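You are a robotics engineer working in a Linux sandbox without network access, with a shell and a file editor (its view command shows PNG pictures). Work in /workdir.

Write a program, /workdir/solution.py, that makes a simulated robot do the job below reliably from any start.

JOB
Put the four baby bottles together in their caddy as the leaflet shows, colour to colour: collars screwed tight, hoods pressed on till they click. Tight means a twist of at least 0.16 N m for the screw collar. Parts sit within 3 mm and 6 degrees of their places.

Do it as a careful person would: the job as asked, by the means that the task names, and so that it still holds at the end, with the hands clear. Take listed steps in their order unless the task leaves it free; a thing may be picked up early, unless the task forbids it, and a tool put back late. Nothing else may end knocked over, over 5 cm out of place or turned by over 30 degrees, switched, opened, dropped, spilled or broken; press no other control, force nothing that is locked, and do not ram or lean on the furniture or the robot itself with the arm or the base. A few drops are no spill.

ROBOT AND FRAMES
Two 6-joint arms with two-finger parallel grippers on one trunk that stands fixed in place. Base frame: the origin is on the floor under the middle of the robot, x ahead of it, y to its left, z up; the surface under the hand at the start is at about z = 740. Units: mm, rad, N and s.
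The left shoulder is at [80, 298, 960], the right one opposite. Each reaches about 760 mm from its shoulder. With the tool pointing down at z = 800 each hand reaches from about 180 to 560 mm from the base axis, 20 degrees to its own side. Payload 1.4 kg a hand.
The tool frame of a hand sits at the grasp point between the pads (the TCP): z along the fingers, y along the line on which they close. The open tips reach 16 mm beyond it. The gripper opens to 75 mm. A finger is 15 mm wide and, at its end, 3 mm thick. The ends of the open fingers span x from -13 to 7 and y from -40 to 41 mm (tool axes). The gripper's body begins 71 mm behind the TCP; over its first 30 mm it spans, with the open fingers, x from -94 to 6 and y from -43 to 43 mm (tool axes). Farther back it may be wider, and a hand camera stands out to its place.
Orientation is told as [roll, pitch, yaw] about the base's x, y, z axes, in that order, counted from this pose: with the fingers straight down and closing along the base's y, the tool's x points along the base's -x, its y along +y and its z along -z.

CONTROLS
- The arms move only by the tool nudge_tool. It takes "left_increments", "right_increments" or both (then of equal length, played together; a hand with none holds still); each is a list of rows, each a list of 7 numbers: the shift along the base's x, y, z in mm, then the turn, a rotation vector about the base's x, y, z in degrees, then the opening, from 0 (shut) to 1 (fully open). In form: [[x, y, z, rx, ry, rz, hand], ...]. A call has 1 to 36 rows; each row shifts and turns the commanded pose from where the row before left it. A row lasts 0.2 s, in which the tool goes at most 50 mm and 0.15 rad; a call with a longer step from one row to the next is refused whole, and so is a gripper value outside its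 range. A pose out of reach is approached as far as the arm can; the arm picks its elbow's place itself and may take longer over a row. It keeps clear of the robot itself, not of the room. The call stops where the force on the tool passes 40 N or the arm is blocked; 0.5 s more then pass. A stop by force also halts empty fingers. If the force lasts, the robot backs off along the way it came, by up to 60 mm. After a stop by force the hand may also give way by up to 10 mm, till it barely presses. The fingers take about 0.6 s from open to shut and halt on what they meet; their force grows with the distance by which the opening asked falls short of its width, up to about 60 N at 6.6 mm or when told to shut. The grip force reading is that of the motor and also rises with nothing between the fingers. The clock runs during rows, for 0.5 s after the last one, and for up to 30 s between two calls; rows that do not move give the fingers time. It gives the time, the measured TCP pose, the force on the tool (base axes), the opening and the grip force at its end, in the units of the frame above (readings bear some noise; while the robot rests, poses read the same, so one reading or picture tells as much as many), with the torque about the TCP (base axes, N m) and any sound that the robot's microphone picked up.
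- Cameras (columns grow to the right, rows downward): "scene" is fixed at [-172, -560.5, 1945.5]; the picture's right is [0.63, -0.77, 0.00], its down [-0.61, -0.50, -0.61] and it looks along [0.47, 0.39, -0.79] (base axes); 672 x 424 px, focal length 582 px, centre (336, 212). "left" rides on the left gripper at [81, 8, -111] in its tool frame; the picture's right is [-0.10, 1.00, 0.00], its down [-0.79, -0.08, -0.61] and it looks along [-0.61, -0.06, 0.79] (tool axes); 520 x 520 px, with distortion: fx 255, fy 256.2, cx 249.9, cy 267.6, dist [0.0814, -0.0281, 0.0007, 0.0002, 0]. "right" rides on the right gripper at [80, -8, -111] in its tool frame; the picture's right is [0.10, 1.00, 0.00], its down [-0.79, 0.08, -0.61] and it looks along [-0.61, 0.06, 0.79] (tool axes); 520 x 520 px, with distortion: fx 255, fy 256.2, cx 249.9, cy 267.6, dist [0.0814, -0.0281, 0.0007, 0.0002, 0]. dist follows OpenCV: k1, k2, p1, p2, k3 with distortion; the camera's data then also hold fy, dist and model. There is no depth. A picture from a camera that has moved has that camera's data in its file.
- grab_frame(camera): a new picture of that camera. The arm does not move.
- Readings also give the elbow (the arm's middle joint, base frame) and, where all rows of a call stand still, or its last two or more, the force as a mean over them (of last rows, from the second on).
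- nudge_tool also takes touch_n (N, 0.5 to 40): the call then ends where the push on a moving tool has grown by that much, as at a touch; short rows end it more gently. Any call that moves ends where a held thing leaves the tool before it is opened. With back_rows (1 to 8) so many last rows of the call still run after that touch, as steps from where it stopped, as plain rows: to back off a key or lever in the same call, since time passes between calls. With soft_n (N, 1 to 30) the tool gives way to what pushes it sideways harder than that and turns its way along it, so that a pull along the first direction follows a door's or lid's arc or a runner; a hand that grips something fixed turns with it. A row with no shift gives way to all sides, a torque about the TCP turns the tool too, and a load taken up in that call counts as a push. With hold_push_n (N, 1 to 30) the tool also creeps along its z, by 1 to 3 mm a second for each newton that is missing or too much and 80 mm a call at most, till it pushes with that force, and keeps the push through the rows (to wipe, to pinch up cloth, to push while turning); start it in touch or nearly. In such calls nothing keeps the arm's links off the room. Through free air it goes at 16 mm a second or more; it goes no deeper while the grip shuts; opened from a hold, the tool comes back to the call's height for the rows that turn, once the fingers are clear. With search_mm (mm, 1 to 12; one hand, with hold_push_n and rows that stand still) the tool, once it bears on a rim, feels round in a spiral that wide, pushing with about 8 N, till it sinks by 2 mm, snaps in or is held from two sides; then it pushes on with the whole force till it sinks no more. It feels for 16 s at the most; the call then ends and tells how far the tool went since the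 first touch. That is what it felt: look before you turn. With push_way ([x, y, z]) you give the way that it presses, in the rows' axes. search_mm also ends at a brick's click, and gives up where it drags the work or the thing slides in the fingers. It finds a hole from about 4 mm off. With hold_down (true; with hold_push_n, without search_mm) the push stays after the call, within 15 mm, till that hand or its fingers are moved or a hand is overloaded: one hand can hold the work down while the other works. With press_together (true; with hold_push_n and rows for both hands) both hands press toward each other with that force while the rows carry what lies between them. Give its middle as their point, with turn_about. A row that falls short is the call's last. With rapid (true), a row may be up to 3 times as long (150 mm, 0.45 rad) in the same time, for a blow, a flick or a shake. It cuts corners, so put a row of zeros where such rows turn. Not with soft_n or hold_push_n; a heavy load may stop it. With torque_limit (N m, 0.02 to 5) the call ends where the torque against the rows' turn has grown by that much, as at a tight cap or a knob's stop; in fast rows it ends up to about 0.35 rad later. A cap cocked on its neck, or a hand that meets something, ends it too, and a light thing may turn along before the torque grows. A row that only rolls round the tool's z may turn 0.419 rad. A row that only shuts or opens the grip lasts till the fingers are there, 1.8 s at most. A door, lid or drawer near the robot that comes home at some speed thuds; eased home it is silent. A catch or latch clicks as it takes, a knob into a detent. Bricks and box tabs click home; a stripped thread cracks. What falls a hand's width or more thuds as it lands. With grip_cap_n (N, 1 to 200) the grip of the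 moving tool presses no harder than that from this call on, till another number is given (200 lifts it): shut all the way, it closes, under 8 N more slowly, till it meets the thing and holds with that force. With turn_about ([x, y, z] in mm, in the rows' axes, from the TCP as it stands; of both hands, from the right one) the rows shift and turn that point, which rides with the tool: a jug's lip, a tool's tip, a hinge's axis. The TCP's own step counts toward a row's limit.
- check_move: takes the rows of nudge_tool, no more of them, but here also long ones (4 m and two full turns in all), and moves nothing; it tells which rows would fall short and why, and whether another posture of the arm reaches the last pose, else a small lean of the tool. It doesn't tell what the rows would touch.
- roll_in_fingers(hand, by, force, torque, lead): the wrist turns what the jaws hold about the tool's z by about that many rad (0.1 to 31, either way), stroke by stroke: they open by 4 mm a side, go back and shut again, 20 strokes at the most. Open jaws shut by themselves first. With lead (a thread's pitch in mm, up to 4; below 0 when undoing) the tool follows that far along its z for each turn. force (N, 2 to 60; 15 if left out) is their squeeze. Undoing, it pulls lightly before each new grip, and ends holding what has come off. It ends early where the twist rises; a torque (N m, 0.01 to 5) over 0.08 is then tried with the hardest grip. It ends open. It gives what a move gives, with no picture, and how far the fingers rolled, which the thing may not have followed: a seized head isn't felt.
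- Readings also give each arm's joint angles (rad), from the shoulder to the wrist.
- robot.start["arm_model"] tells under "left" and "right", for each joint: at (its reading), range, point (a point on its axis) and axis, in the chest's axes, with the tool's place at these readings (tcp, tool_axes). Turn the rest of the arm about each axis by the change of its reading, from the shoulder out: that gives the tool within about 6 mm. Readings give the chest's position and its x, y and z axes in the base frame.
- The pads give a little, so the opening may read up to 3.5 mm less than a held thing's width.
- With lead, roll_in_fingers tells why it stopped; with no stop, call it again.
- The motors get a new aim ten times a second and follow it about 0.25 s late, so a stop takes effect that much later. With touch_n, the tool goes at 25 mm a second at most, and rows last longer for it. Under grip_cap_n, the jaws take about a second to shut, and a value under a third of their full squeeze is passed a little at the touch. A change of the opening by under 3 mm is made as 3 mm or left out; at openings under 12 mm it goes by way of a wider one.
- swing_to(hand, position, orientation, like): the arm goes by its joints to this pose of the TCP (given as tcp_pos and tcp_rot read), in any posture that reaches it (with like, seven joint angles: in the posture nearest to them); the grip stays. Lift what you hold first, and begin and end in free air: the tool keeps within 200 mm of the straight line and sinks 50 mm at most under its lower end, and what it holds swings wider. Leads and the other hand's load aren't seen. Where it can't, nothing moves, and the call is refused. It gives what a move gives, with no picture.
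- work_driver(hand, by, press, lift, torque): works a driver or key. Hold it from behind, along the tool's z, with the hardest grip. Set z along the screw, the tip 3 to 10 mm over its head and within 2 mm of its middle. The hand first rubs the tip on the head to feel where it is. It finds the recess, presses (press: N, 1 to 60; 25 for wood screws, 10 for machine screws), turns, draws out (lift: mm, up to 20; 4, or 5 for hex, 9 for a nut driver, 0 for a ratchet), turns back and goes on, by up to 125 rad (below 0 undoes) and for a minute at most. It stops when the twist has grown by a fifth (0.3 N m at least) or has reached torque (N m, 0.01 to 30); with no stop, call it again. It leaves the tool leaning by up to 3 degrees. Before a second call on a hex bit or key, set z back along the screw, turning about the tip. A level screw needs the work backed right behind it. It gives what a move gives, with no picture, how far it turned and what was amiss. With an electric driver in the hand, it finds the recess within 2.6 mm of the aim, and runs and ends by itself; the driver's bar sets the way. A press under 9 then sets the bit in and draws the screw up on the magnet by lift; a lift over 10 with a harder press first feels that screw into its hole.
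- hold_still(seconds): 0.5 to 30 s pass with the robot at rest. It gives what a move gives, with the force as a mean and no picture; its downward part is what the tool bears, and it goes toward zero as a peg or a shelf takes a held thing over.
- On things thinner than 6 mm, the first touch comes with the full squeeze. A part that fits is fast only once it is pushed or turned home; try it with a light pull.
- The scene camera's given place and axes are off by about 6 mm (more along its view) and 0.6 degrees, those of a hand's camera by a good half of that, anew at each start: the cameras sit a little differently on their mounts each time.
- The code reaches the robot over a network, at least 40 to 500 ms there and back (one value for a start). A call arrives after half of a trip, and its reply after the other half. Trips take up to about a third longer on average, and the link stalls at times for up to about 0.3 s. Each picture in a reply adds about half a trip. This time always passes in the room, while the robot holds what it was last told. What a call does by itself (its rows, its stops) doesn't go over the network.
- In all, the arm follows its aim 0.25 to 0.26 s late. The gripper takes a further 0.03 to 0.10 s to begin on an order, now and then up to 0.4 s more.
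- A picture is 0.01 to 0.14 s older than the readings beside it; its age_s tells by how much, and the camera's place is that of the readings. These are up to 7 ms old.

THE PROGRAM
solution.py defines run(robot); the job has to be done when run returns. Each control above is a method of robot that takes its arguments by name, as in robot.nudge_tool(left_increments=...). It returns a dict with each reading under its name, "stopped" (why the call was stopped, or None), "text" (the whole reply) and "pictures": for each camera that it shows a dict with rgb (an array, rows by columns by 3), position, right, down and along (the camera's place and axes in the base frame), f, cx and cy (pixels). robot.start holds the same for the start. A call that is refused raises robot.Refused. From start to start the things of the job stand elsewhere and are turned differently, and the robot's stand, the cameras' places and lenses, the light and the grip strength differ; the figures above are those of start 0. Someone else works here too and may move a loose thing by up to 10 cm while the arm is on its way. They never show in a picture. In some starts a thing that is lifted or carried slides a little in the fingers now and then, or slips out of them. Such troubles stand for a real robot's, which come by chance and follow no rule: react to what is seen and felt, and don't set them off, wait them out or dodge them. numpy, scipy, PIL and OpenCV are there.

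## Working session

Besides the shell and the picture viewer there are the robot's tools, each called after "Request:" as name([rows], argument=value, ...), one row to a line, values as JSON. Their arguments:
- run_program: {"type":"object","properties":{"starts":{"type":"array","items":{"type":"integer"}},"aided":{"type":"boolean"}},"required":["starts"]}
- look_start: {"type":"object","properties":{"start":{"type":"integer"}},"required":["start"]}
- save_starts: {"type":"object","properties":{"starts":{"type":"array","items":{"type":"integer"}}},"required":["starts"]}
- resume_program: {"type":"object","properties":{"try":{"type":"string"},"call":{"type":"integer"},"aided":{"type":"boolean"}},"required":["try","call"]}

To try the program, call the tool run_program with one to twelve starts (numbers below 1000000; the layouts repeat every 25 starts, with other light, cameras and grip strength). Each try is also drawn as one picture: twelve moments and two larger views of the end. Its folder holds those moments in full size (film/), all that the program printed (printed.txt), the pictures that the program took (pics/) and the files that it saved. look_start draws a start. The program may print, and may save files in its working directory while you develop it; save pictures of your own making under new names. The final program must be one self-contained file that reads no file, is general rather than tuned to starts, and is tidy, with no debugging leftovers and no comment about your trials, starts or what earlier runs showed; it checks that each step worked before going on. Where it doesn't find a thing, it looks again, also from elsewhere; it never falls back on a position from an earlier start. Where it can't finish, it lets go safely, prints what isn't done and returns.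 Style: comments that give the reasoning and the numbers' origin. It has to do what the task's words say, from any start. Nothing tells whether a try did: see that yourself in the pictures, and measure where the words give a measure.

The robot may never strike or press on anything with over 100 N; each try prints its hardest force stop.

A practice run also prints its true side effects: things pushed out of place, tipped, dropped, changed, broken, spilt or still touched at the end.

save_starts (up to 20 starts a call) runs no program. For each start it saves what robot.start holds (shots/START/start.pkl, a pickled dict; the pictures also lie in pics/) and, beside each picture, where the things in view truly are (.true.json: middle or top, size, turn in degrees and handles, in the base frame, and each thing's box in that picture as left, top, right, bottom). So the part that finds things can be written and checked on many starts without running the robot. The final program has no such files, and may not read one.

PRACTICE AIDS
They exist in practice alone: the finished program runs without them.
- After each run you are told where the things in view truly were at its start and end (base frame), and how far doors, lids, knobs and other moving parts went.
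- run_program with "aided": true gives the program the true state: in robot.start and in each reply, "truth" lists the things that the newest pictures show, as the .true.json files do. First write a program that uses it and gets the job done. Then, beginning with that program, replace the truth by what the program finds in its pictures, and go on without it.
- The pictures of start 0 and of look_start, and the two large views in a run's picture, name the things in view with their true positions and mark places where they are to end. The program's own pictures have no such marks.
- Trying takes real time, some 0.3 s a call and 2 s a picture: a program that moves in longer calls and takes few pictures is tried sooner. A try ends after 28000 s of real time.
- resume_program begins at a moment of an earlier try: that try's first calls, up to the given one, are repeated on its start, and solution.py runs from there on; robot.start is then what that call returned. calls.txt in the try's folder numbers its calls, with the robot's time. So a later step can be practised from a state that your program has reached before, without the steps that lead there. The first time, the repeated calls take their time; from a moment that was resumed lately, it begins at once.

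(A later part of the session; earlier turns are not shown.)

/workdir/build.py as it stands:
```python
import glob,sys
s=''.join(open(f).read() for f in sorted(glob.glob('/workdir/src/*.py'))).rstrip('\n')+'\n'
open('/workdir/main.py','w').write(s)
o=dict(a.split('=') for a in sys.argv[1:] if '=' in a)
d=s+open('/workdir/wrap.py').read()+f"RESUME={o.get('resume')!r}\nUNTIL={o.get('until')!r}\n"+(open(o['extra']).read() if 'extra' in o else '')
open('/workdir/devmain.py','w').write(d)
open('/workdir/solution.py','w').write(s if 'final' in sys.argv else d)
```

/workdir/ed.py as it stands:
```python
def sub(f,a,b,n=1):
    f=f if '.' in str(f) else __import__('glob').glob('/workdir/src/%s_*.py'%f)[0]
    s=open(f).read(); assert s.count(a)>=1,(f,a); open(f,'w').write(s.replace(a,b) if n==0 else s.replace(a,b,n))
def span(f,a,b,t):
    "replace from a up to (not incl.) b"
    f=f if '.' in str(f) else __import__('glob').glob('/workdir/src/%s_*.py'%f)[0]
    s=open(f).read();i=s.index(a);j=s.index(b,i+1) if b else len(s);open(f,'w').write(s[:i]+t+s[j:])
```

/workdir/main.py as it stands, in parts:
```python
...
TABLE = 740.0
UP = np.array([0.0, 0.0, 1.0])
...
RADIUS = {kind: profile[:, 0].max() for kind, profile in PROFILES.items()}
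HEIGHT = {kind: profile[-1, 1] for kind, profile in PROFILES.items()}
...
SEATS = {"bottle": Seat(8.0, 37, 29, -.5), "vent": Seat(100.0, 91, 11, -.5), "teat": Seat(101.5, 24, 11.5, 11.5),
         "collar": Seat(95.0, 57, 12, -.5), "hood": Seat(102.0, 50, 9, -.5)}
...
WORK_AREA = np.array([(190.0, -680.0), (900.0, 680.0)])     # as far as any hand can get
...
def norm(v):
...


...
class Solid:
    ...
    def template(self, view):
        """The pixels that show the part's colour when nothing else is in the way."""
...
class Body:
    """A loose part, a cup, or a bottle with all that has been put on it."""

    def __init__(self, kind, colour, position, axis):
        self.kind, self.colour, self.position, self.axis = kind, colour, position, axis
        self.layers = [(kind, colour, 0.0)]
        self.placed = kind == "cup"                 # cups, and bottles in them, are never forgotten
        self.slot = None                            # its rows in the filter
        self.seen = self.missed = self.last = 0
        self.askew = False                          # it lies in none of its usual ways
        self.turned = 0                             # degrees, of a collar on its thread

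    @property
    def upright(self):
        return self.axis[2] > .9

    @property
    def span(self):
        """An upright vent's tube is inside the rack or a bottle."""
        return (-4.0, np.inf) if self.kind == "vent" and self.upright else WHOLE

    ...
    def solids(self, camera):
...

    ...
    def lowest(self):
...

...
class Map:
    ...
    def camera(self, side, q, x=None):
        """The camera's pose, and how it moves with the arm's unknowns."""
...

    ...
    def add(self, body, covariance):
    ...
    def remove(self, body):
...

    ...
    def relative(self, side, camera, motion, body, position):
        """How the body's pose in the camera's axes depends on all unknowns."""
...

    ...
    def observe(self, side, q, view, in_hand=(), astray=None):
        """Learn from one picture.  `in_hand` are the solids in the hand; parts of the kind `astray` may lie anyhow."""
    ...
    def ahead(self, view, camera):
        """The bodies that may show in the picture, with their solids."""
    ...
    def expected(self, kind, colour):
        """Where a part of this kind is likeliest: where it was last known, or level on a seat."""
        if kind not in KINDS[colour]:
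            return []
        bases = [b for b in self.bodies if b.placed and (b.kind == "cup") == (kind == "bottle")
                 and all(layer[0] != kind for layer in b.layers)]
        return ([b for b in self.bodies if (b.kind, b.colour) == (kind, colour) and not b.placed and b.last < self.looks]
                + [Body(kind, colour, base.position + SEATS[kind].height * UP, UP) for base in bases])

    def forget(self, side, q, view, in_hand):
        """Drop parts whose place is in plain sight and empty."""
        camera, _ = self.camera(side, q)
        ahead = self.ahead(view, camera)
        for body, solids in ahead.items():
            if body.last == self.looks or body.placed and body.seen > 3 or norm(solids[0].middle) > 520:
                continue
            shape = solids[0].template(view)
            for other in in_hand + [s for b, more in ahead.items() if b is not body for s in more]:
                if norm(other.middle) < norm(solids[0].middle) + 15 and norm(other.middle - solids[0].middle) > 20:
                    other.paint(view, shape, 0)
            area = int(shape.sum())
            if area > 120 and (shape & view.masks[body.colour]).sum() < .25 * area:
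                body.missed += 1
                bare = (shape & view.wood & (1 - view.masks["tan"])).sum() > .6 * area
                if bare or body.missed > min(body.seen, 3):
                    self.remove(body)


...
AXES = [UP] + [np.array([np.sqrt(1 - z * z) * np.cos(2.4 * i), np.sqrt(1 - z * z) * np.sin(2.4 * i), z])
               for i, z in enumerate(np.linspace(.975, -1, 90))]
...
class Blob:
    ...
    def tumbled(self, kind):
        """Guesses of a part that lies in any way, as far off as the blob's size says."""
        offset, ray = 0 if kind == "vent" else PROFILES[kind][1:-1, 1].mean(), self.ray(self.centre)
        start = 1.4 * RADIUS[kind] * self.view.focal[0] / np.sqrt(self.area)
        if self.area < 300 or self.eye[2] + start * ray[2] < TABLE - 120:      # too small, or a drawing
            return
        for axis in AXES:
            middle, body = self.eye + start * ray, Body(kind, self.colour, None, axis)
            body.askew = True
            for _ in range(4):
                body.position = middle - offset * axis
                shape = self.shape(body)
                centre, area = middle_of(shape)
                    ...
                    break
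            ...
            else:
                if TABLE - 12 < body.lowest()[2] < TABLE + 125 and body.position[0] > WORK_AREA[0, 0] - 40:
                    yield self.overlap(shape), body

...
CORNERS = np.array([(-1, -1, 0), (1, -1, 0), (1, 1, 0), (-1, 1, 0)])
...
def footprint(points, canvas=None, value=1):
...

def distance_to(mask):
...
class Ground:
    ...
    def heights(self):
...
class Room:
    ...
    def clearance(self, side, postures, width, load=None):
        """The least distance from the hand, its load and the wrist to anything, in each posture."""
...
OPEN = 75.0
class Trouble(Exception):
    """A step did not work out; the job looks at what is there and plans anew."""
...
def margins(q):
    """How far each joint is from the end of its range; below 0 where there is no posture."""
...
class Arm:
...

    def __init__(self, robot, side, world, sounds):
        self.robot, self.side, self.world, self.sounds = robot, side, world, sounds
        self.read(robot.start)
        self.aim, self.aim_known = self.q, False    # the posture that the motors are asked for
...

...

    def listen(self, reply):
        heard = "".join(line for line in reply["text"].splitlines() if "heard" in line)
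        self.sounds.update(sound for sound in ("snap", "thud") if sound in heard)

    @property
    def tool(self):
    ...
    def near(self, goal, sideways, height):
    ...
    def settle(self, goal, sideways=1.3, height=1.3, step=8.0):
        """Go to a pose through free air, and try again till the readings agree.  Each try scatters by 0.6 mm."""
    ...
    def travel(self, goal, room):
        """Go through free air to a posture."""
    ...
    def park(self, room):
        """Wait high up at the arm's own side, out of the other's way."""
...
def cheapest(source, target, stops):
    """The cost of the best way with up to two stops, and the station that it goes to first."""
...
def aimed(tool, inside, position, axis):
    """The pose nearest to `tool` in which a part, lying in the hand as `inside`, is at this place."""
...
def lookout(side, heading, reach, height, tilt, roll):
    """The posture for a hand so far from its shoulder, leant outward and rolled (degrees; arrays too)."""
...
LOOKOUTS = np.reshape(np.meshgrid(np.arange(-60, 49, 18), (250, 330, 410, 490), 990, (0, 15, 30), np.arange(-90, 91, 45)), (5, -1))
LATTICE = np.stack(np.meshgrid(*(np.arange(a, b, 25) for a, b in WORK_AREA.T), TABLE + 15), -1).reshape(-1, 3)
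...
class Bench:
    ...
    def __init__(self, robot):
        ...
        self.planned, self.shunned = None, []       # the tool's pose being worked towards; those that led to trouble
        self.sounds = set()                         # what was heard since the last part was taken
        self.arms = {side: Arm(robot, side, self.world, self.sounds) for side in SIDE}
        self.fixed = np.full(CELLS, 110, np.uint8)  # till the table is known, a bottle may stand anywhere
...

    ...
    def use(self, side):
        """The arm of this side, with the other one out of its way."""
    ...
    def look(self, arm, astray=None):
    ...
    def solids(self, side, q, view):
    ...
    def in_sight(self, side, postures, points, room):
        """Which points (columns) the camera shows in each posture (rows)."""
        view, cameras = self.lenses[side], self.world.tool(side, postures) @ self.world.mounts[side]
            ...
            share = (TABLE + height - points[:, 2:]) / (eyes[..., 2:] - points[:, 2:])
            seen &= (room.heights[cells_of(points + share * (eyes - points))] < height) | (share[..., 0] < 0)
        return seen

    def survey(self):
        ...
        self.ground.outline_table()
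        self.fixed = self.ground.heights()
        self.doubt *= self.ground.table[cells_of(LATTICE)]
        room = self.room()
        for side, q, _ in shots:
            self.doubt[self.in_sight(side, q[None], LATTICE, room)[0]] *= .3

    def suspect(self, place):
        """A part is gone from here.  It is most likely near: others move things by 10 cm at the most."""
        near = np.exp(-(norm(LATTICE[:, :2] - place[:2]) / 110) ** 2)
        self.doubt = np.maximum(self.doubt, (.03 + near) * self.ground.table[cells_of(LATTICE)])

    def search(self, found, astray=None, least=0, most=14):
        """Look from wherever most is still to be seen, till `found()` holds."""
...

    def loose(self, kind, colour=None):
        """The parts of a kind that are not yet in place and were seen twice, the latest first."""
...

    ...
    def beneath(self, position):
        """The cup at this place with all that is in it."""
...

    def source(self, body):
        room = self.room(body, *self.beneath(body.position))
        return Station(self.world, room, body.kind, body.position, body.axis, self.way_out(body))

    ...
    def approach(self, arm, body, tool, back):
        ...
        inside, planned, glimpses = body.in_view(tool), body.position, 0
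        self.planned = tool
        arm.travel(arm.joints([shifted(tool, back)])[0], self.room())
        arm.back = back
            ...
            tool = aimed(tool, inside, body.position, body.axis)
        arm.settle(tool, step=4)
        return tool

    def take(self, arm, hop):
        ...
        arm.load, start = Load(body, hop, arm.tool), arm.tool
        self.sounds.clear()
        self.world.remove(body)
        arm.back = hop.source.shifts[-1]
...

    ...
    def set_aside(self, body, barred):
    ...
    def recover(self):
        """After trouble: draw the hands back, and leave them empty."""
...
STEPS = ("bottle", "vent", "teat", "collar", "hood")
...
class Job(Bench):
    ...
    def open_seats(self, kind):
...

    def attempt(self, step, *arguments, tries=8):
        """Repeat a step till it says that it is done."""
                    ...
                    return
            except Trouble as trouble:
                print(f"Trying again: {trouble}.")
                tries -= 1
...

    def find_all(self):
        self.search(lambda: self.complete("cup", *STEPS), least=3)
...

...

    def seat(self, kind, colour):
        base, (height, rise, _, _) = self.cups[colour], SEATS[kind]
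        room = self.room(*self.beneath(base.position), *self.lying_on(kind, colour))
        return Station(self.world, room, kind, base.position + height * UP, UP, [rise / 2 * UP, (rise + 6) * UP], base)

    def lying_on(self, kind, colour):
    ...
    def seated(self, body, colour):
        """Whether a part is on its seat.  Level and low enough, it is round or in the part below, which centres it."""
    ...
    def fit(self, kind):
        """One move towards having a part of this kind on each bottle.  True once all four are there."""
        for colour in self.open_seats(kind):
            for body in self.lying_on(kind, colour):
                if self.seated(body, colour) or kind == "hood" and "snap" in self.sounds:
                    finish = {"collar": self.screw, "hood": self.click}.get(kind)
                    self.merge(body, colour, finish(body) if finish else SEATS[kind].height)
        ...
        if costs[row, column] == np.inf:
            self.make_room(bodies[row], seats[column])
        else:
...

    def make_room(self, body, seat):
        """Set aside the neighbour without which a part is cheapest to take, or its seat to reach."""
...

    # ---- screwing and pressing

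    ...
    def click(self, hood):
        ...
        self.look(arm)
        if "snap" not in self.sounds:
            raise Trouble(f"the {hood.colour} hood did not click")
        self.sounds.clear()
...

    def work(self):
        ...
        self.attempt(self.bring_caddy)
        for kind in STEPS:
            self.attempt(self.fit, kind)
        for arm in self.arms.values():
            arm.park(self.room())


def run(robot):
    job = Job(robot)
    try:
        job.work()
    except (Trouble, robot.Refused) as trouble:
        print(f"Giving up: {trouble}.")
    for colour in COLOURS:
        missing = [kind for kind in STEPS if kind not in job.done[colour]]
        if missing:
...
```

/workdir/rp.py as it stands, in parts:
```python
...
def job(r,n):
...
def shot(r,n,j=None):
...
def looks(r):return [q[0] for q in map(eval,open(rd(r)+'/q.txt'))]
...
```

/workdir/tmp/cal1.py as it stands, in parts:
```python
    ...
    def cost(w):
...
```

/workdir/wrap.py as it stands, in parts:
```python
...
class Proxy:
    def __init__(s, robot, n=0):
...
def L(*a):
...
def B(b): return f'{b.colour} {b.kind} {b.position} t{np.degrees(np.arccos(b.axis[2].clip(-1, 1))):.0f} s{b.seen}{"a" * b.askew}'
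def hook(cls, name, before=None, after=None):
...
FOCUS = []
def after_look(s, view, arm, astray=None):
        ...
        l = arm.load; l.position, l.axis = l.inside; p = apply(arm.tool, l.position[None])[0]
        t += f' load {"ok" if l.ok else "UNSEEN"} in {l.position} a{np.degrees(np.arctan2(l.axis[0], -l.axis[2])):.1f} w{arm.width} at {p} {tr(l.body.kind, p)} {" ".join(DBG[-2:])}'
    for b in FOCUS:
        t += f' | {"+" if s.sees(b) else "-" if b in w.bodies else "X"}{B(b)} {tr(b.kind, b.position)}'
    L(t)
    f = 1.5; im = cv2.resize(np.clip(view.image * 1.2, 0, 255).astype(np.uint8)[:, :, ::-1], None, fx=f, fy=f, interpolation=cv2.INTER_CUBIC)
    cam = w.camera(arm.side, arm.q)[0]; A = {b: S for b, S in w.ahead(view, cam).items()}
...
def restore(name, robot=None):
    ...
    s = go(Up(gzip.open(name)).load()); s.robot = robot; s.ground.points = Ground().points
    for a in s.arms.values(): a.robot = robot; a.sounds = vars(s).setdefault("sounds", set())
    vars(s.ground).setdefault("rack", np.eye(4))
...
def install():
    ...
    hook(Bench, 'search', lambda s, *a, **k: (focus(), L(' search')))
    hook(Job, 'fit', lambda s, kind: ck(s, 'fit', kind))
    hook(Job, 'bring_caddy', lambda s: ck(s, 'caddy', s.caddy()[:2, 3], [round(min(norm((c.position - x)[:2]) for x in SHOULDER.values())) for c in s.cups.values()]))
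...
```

```bash
cd /workdir && cat > tmp/e.py <<'E'
from ed import *
# --- ghosts and askew guesses
sub(3,'''        """Where a part of this kind is likeliest: where it was last known, or level on a seat."""''','''        """Where a part of this kind is likeliest: where it was last known, or on a seat, level or cocked."""''')
sub(3,'''        return ([b for b in self.bodies if (b.kind, b.colour) == (kind, colour) and not b.placed and b.last < self.looks]
                + [Body(kind, colour, base.position + SEATS[kind].height * UP, UP) for base in bases])
''','''        return ([b for b in self.bodies if (b.kind, b.colour) == (kind, colour) and not b.placed and b.last < self.looks]
                + [Body(kind, colour, base.position + SEATS[kind].height * UP, axis, axis is not UP)
                   for base in bases for axis in AXES[:8]])
''')
sub(3,'''    def __init__(self, kind, colour, position, axis):
        self.kind, self.colour, self.position, self.axis = kind, colour, position, axis
''','''    def __init__(self, kind, colour, position, axis, askew=False):
        self.kind, self.colour, self.position, self.axis = kind, colour, position, axis
        self.askew = askew                          # it lies in none of its usual ways
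''')
sub(3,'''        self.askew = False                          # it lies in none of its usual ways
''','')
sub(3,'''Body(kind, self.colour, None, axis)
            body.askew = True
''','''Body(kind, self.colour, None, axis, True)
''')
sub(3,'''                if TABLE - 12 < body.lowest()[2] < TABLE + 125 and body.position[0] > WORK_AREA[0, 0] - 40:
''','''                highest = 125 if kind == "vent" or axis[2] > .5 else 20     # the rest do not stay up there tipped over
                if -12 < body.lowest()[2] - TABLE < highest and body.position[0] > WORK_AREA[0, 0] - 40:
''')
sub(3,'''        """Drop parts whose place is in plain sight and empty."""''','''        """Drop parts whose place is in plain sight and empty, or taken by a like part."""''')
sub(3,'''            shape = solids[0].template(view)
            for other in in_hand''','''            if not body.placed and any(b.last == self.looks and b.colour == body.colour and not b.placed
                                       and norm(more[0].middle - solids[0].middle) < 1.5 * RADIUS[body.kind]
                                       and (body.askew or b.askew) for b, more in ahead.items()):
                self.remove(body)
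                continue
            shape = solids[0].template(view)
            for other in in_hand''')
# --- search and inspect
sub(7,'''        """Which points (columns) the camera shows in each posture (rows)."""''','''        """How well the camera shows each point (columns) in each posture (rows): 0 for not, 1 from 300 mm."""''')
sub(7,'''(share[..., 0] < 0)
        return seen
''','''(share[..., 0] < 0)
        return seen * np.minimum(300 / norm(own), 1.5)
''')
sub(7,'self.doubt[self.in_sight(side, q[None], LATTICE, room)[0]] *= .3','self.doubt[self.in_sight(side, q[None], LATTICE, room)[0] > 0] *= .3')
span(7,'''    def search(self''','''    def loose(''','''    def look_at(self, points, weights, visited, astray):
        """Look at as much of these points as one picture shows, not from where it was tried.  Gives which it showed."""
        room, offers = self.room(), []
        for side, arm in self.arms.items():
            postures = lookout(side, *LOOKOUTS)
            postures = postures[(margins(postures) > (.1, .1, .3, .1, .1, .1)).all(1)]
            postures = postures[room.clearance(side, postures, OPEN) >= 25]
            seen = self.in_sight(side, postures, points, room)
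            gain = seen @ weights / (3 + abs(postures - arm.q).max(1) + arm.parked)
            for q in [arm.q] + [q for other, q in visited if other == side]:
                gain *= np.minimum(abs(postures - q).max(1) / .6, 1) ** 2
            offers.append((gain.max(), side, postures[gain.argmax()], seen[gain.argmax()] > 0))
        _, side, posture, seen = max(offers, key=lambda offer: offer[0])
        arm = self.use(side)
        visited += [(side, arm.q), (side, posture)]
        arm.opening = OPEN
        arm.travel(posture, room)
        self.look(arm, astray)
        return seen

    def search(self, found, astray=None, least=0, most=14):
        """Look from wherever most is still to be seen, till `found()` holds."""
        visited = []
        for count in range(most):
            if count >= least and found():
                return True
            unsure = [b.position + HEIGHT[b.kind] * UP for b in self.world.bodies if b.seen < 2]
            weights = np.r_[self.doubt, np.full(len(unsure), 20 * self.doubt.max())]
            self.doubt[self.look_at(np.vstack([LATTICE, *unsure]), weights, visited, astray)[:len(LATTICE)]] *= .3
        return found()

    def inspect(self, place, astray=None):
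        """Look at a place from two new sides."""
        visited = []
        for _ in range(2):
            self.look_at(place + 40 * CORNERS, np.ones(4), visited, astray)

''')
# --- look before shutting
sub(7,'''        arm.settle(tool, step=4)
        return tool
''','''        for _ in range(3):                          # a light part is easily nudged on the last millimetres
            arm.settle(tool, step=4)
            self.look(arm)
            tool = aimed(tool, inside, body.position, body.axis)
            if arm.near(tool, 2, 2.5):
                break
        return tool
''')
# --- job
sub(8,'tries=8','tries=12')
sub(8,'''        for colour in self.open_seats(kind):
            for body in self.lying_on(kind, colour):
                if self.seated(body, colour) or kind == "hood" and "snap" in self.sounds:
''','''        self.fixed = self.ground.heights()
        for colour in self.open_seats(kind):
            for body in self.lying_on(kind, colour):
                if body.seen < 2 or body.seen < 4 and not self.seated(body, colour):
                    self.inspect(body.position, kind)
                if body not in self.world.bodies:
                    return False
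                if self.seated(body, colour) or kind == "hood" and "snap" in self.sounds:
''')
sub(8,'''    def seat(self, kind, colour):
        base, (height, rise, _, _) = self.cups[colour], SEATS[kind]
        room = self.room(*self.beneath(base.position), *self.lying_on(kind, colour))
''','''    def seat(self, kind, colour, *without):
        base, (height, rise, _, _) = self.cups[colour], SEATS[kind]
        room = self.room(*self.beneath(base.position), *self.lying_on(kind, colour), *without)
''')
sub(7,'''    def source(self, body):
        room = self.room(body, *self.beneath(body.position))
''','''    def source(self, body, *without):
        room = self.room(body, *self.beneath(body.position), *without)
''')
sub(8,'self.make_room(bodies[row], seats[column])','self.make_room(bodies[row], colours[column], stops)')
span(8,'''    def make_room(''','''    # ---- screwing''','''    def make_room(self, body, colour, stops):
        """Set aside the neighbour without which a part is cheapest to bring.  If there is none, look again."""
        places = np.array([body.position, self.cups[colour].position])
        others = [b for b in self.world.bodies if b is not body and not b.placed and b.seen >= 2
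                  and norm((places - b.position)[:, :2]).min() < 160]
        costs = [cheapest(self.source(body, b), self.seat(body.kind, colour, b), stops)[0] + self.source(b).cost.min()
                 for b in others]
        if min(costs, default=np.inf) < np.inf:
            self.set_aside(others[np.argmin(costs)], distance_to(footprint(places[:1]) | footprint(places[1:])) < 130)
            return
        self.inspect(body.position, body.kind)
        raise Trouble(f"there is no way to bring the {body.colour} {body.kind}")

''')
sub(8,'''        for kind in STEPS:
            self.attempt(self.fit, kind)
        for arm in self.arms.values():
            arm.park(self.room())
''','''        for kind in STEPS:
            self.attempt(self.fit, kind)

    def withdraw(self):
        for arm in self.arms.values():
            arm.park(self.room())
        return True
''')
sub(8,'''    try:
        job.work()
    except (Trouble, robot.Refused) as trouble:
        print(f"Giving up: {trouble}.")
''','''    for task in job.work, lambda: job.attempt(job.withdraw, tries=4):   # done or not, the hands end empty and clear
        try:
            task()
        except Trouble as trouble:
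            print(f"Giving up: {trouble}.")
''')
sub(8,'''            except Trouble as trouble:
                print(f"Trying again''','''            except (Trouble, self.robot.Refused) as trouble:
                print(f"Trying again''')
sub('wrap.py','''        t += f' load {"ok"''','''        for b in FOCUS:
            if b in w.bodies:
                cam, mo = w.camera(arm.side, arm.q); R_ = w.relative(arm.side, cam, mo, b, p)[:3]; R_ = cam[:3, :3] @ R_; t += f' sig {np.sqrt(np.diag(R_ @ w.covariance @ R_.T))}'
        t += f' load {"ok"''')
sub('wrap.py','''    hook(Job, 'fit', lambda''','''    hook(Bench, 'inspect', lambda s, p, *a: L(' inspect', p))
    hook(Job, 'make_room', lambda s, b, *a: L(' make_room', B(b)))
    hook(Bench, 'set_aside', lambda s, b, *a: L(' set_aside', B(b)))
    hook(Job, 'fit', lambda''')
E
./py tmp/e.py; python3 build.py; grep -n "lying_on" src/*.py; cat > tmp/t.py <<'E'
from rp import *
j=job('044_start3',1097)
print(np.degrees(np.arccos([a[2] for a in AXES[:9]])))
for b in list(j.world.bodies):
    if b.colour=='pink' and b.kind=='hood':j.world.remove(b)
for n in looks('044_start3')[-5:]:
    h,q,w,v=shot('044_start3',n,j);j.world.observe(h,q,v,(),'hood');print(n,[B(b) for b in j.world.bodies if not b.placed])
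E
./py tmp/t.py
```

```text
src/8_job.py:152:        room = self.room(*self.beneath(base.position), *self.lying_on(kind, colour), *without)
src/8_job.py:155:    def lying_on(self, kind, colour):
src/8_job.py:181:            for body in self.lying_on(kind, colour):
src/8_job.py:199:        fitting = np.array([[body.colour in (colour, "blue", "tan") and self.lying_on(kind, colour) in ([], [body])
[ 0.   12.84 17.67 21.47 24.71 27.6  30.23 32.66 34.95]
1089 ['teal hood [502.83 110.73 850.38] t21 s14a', 'pink hood [507.43  26.62 848.04] t21 s1a']
1091 ['teal hood [502.83 110.74 850.38] t21 s15a', 'pink hood [507.12  26.89 849.92] t22 s2a']
1093 ['teal hood [502.84 110.71 850.37] t21 s16a', 'pink hood [506.67  26.43 850.19] t22 s3a']
1095 ['teal hood [502.84 110.72 850.38] t21 s17a', 'pink hood [506.77  26.74 850.13] t22 s4a']
1097 ['teal hood [502.84 110.75 850.35] t21 s18a', 'pink hood [507.11  27.05 850.06] t22 s5a']
```

```bash
cd /workdir && cat > tmp/e.py <<'E'
from ed import *
sub(8,'if body.seen < 2 or body.seen < 4 and not','if body.seen < 4 and not')
span(8,'''    def attempt(''','''    def find_all''','''    def attempt(self, step, *arguments, tries=20):
        """Repeat a step till it says that it is done.  A move that goes well counts as a quarter of a try."""
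        self.shunned.clear()
        while tries > 0:
            try:
                self.planned = None
                self.recover()
                if step(*arguments):
                    return
                tries -= .25
            except (Trouble, self.robot.Refused) as trouble:
                print(f"Trying again: {trouble}.")
                tries -= 1
                if self.planned is not None:
                    self.shunned.append(self.planned)
        raise Trouble("too many tries went wrong")

''')
# snaps belong to the part that was handled last
sub(5,'''    def __init__(self, robot, side, world, sounds):
        self.robot, self.side, self.world, self.sounds = robot, side, world, sounds
''','''    def __init__(self, robot, side, world, snapped):
        self.robot, self.side, self.world, self.snapped = robot, side, world, snapped
        self.handled = None                         # the kind and colour of the part that it went for last
''')
span(5,'''    def listen(''','''    @property''','''    def listen(self, reply):
        if any("heard" in line and "snap" in line for line in reply["text"].splitlines()):
            self.snapped.add(self.handled)

''')
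sub(7,'''        self.sounds = set()                         # what was heard since the last part was taken
''','''        self.snapped = set()                        # the parts that were heard to snap home
''')
sub(7,'self.world, self.sounds)','self.world, self.snapped)')
sub(7,'''        self.sounds.clear()
''','')
sub(7,'''        self.planned = tool
''','''        self.planned, arm.handled = tool, (body.kind, body.colour)
''')
sub(8,'''kind == "hood" and "snap" in self.sounds:''','''kind == "hood" and (kind, colour) in self.snapped:''')
sub(8,'''        if "snap" not in self.sounds:
''','''        if arm.handled not in self.snapped:
''')
sub(8,'''        self.sounds.clear()
''','')
sub('wrap.py','''a.sounds = vars(s).setdefault("sounds", set())''','''a.snapped = vars(s).setdefault("snapped", set()); vars(a).setdefault("handled", None)''')
E
./py tmp/e.py; python3 build.py; grep -n sounds src/*.py; ./py -m pyflakes main.py 2>&1 | head
```

```text
python3.13: No module named pyflakes
```

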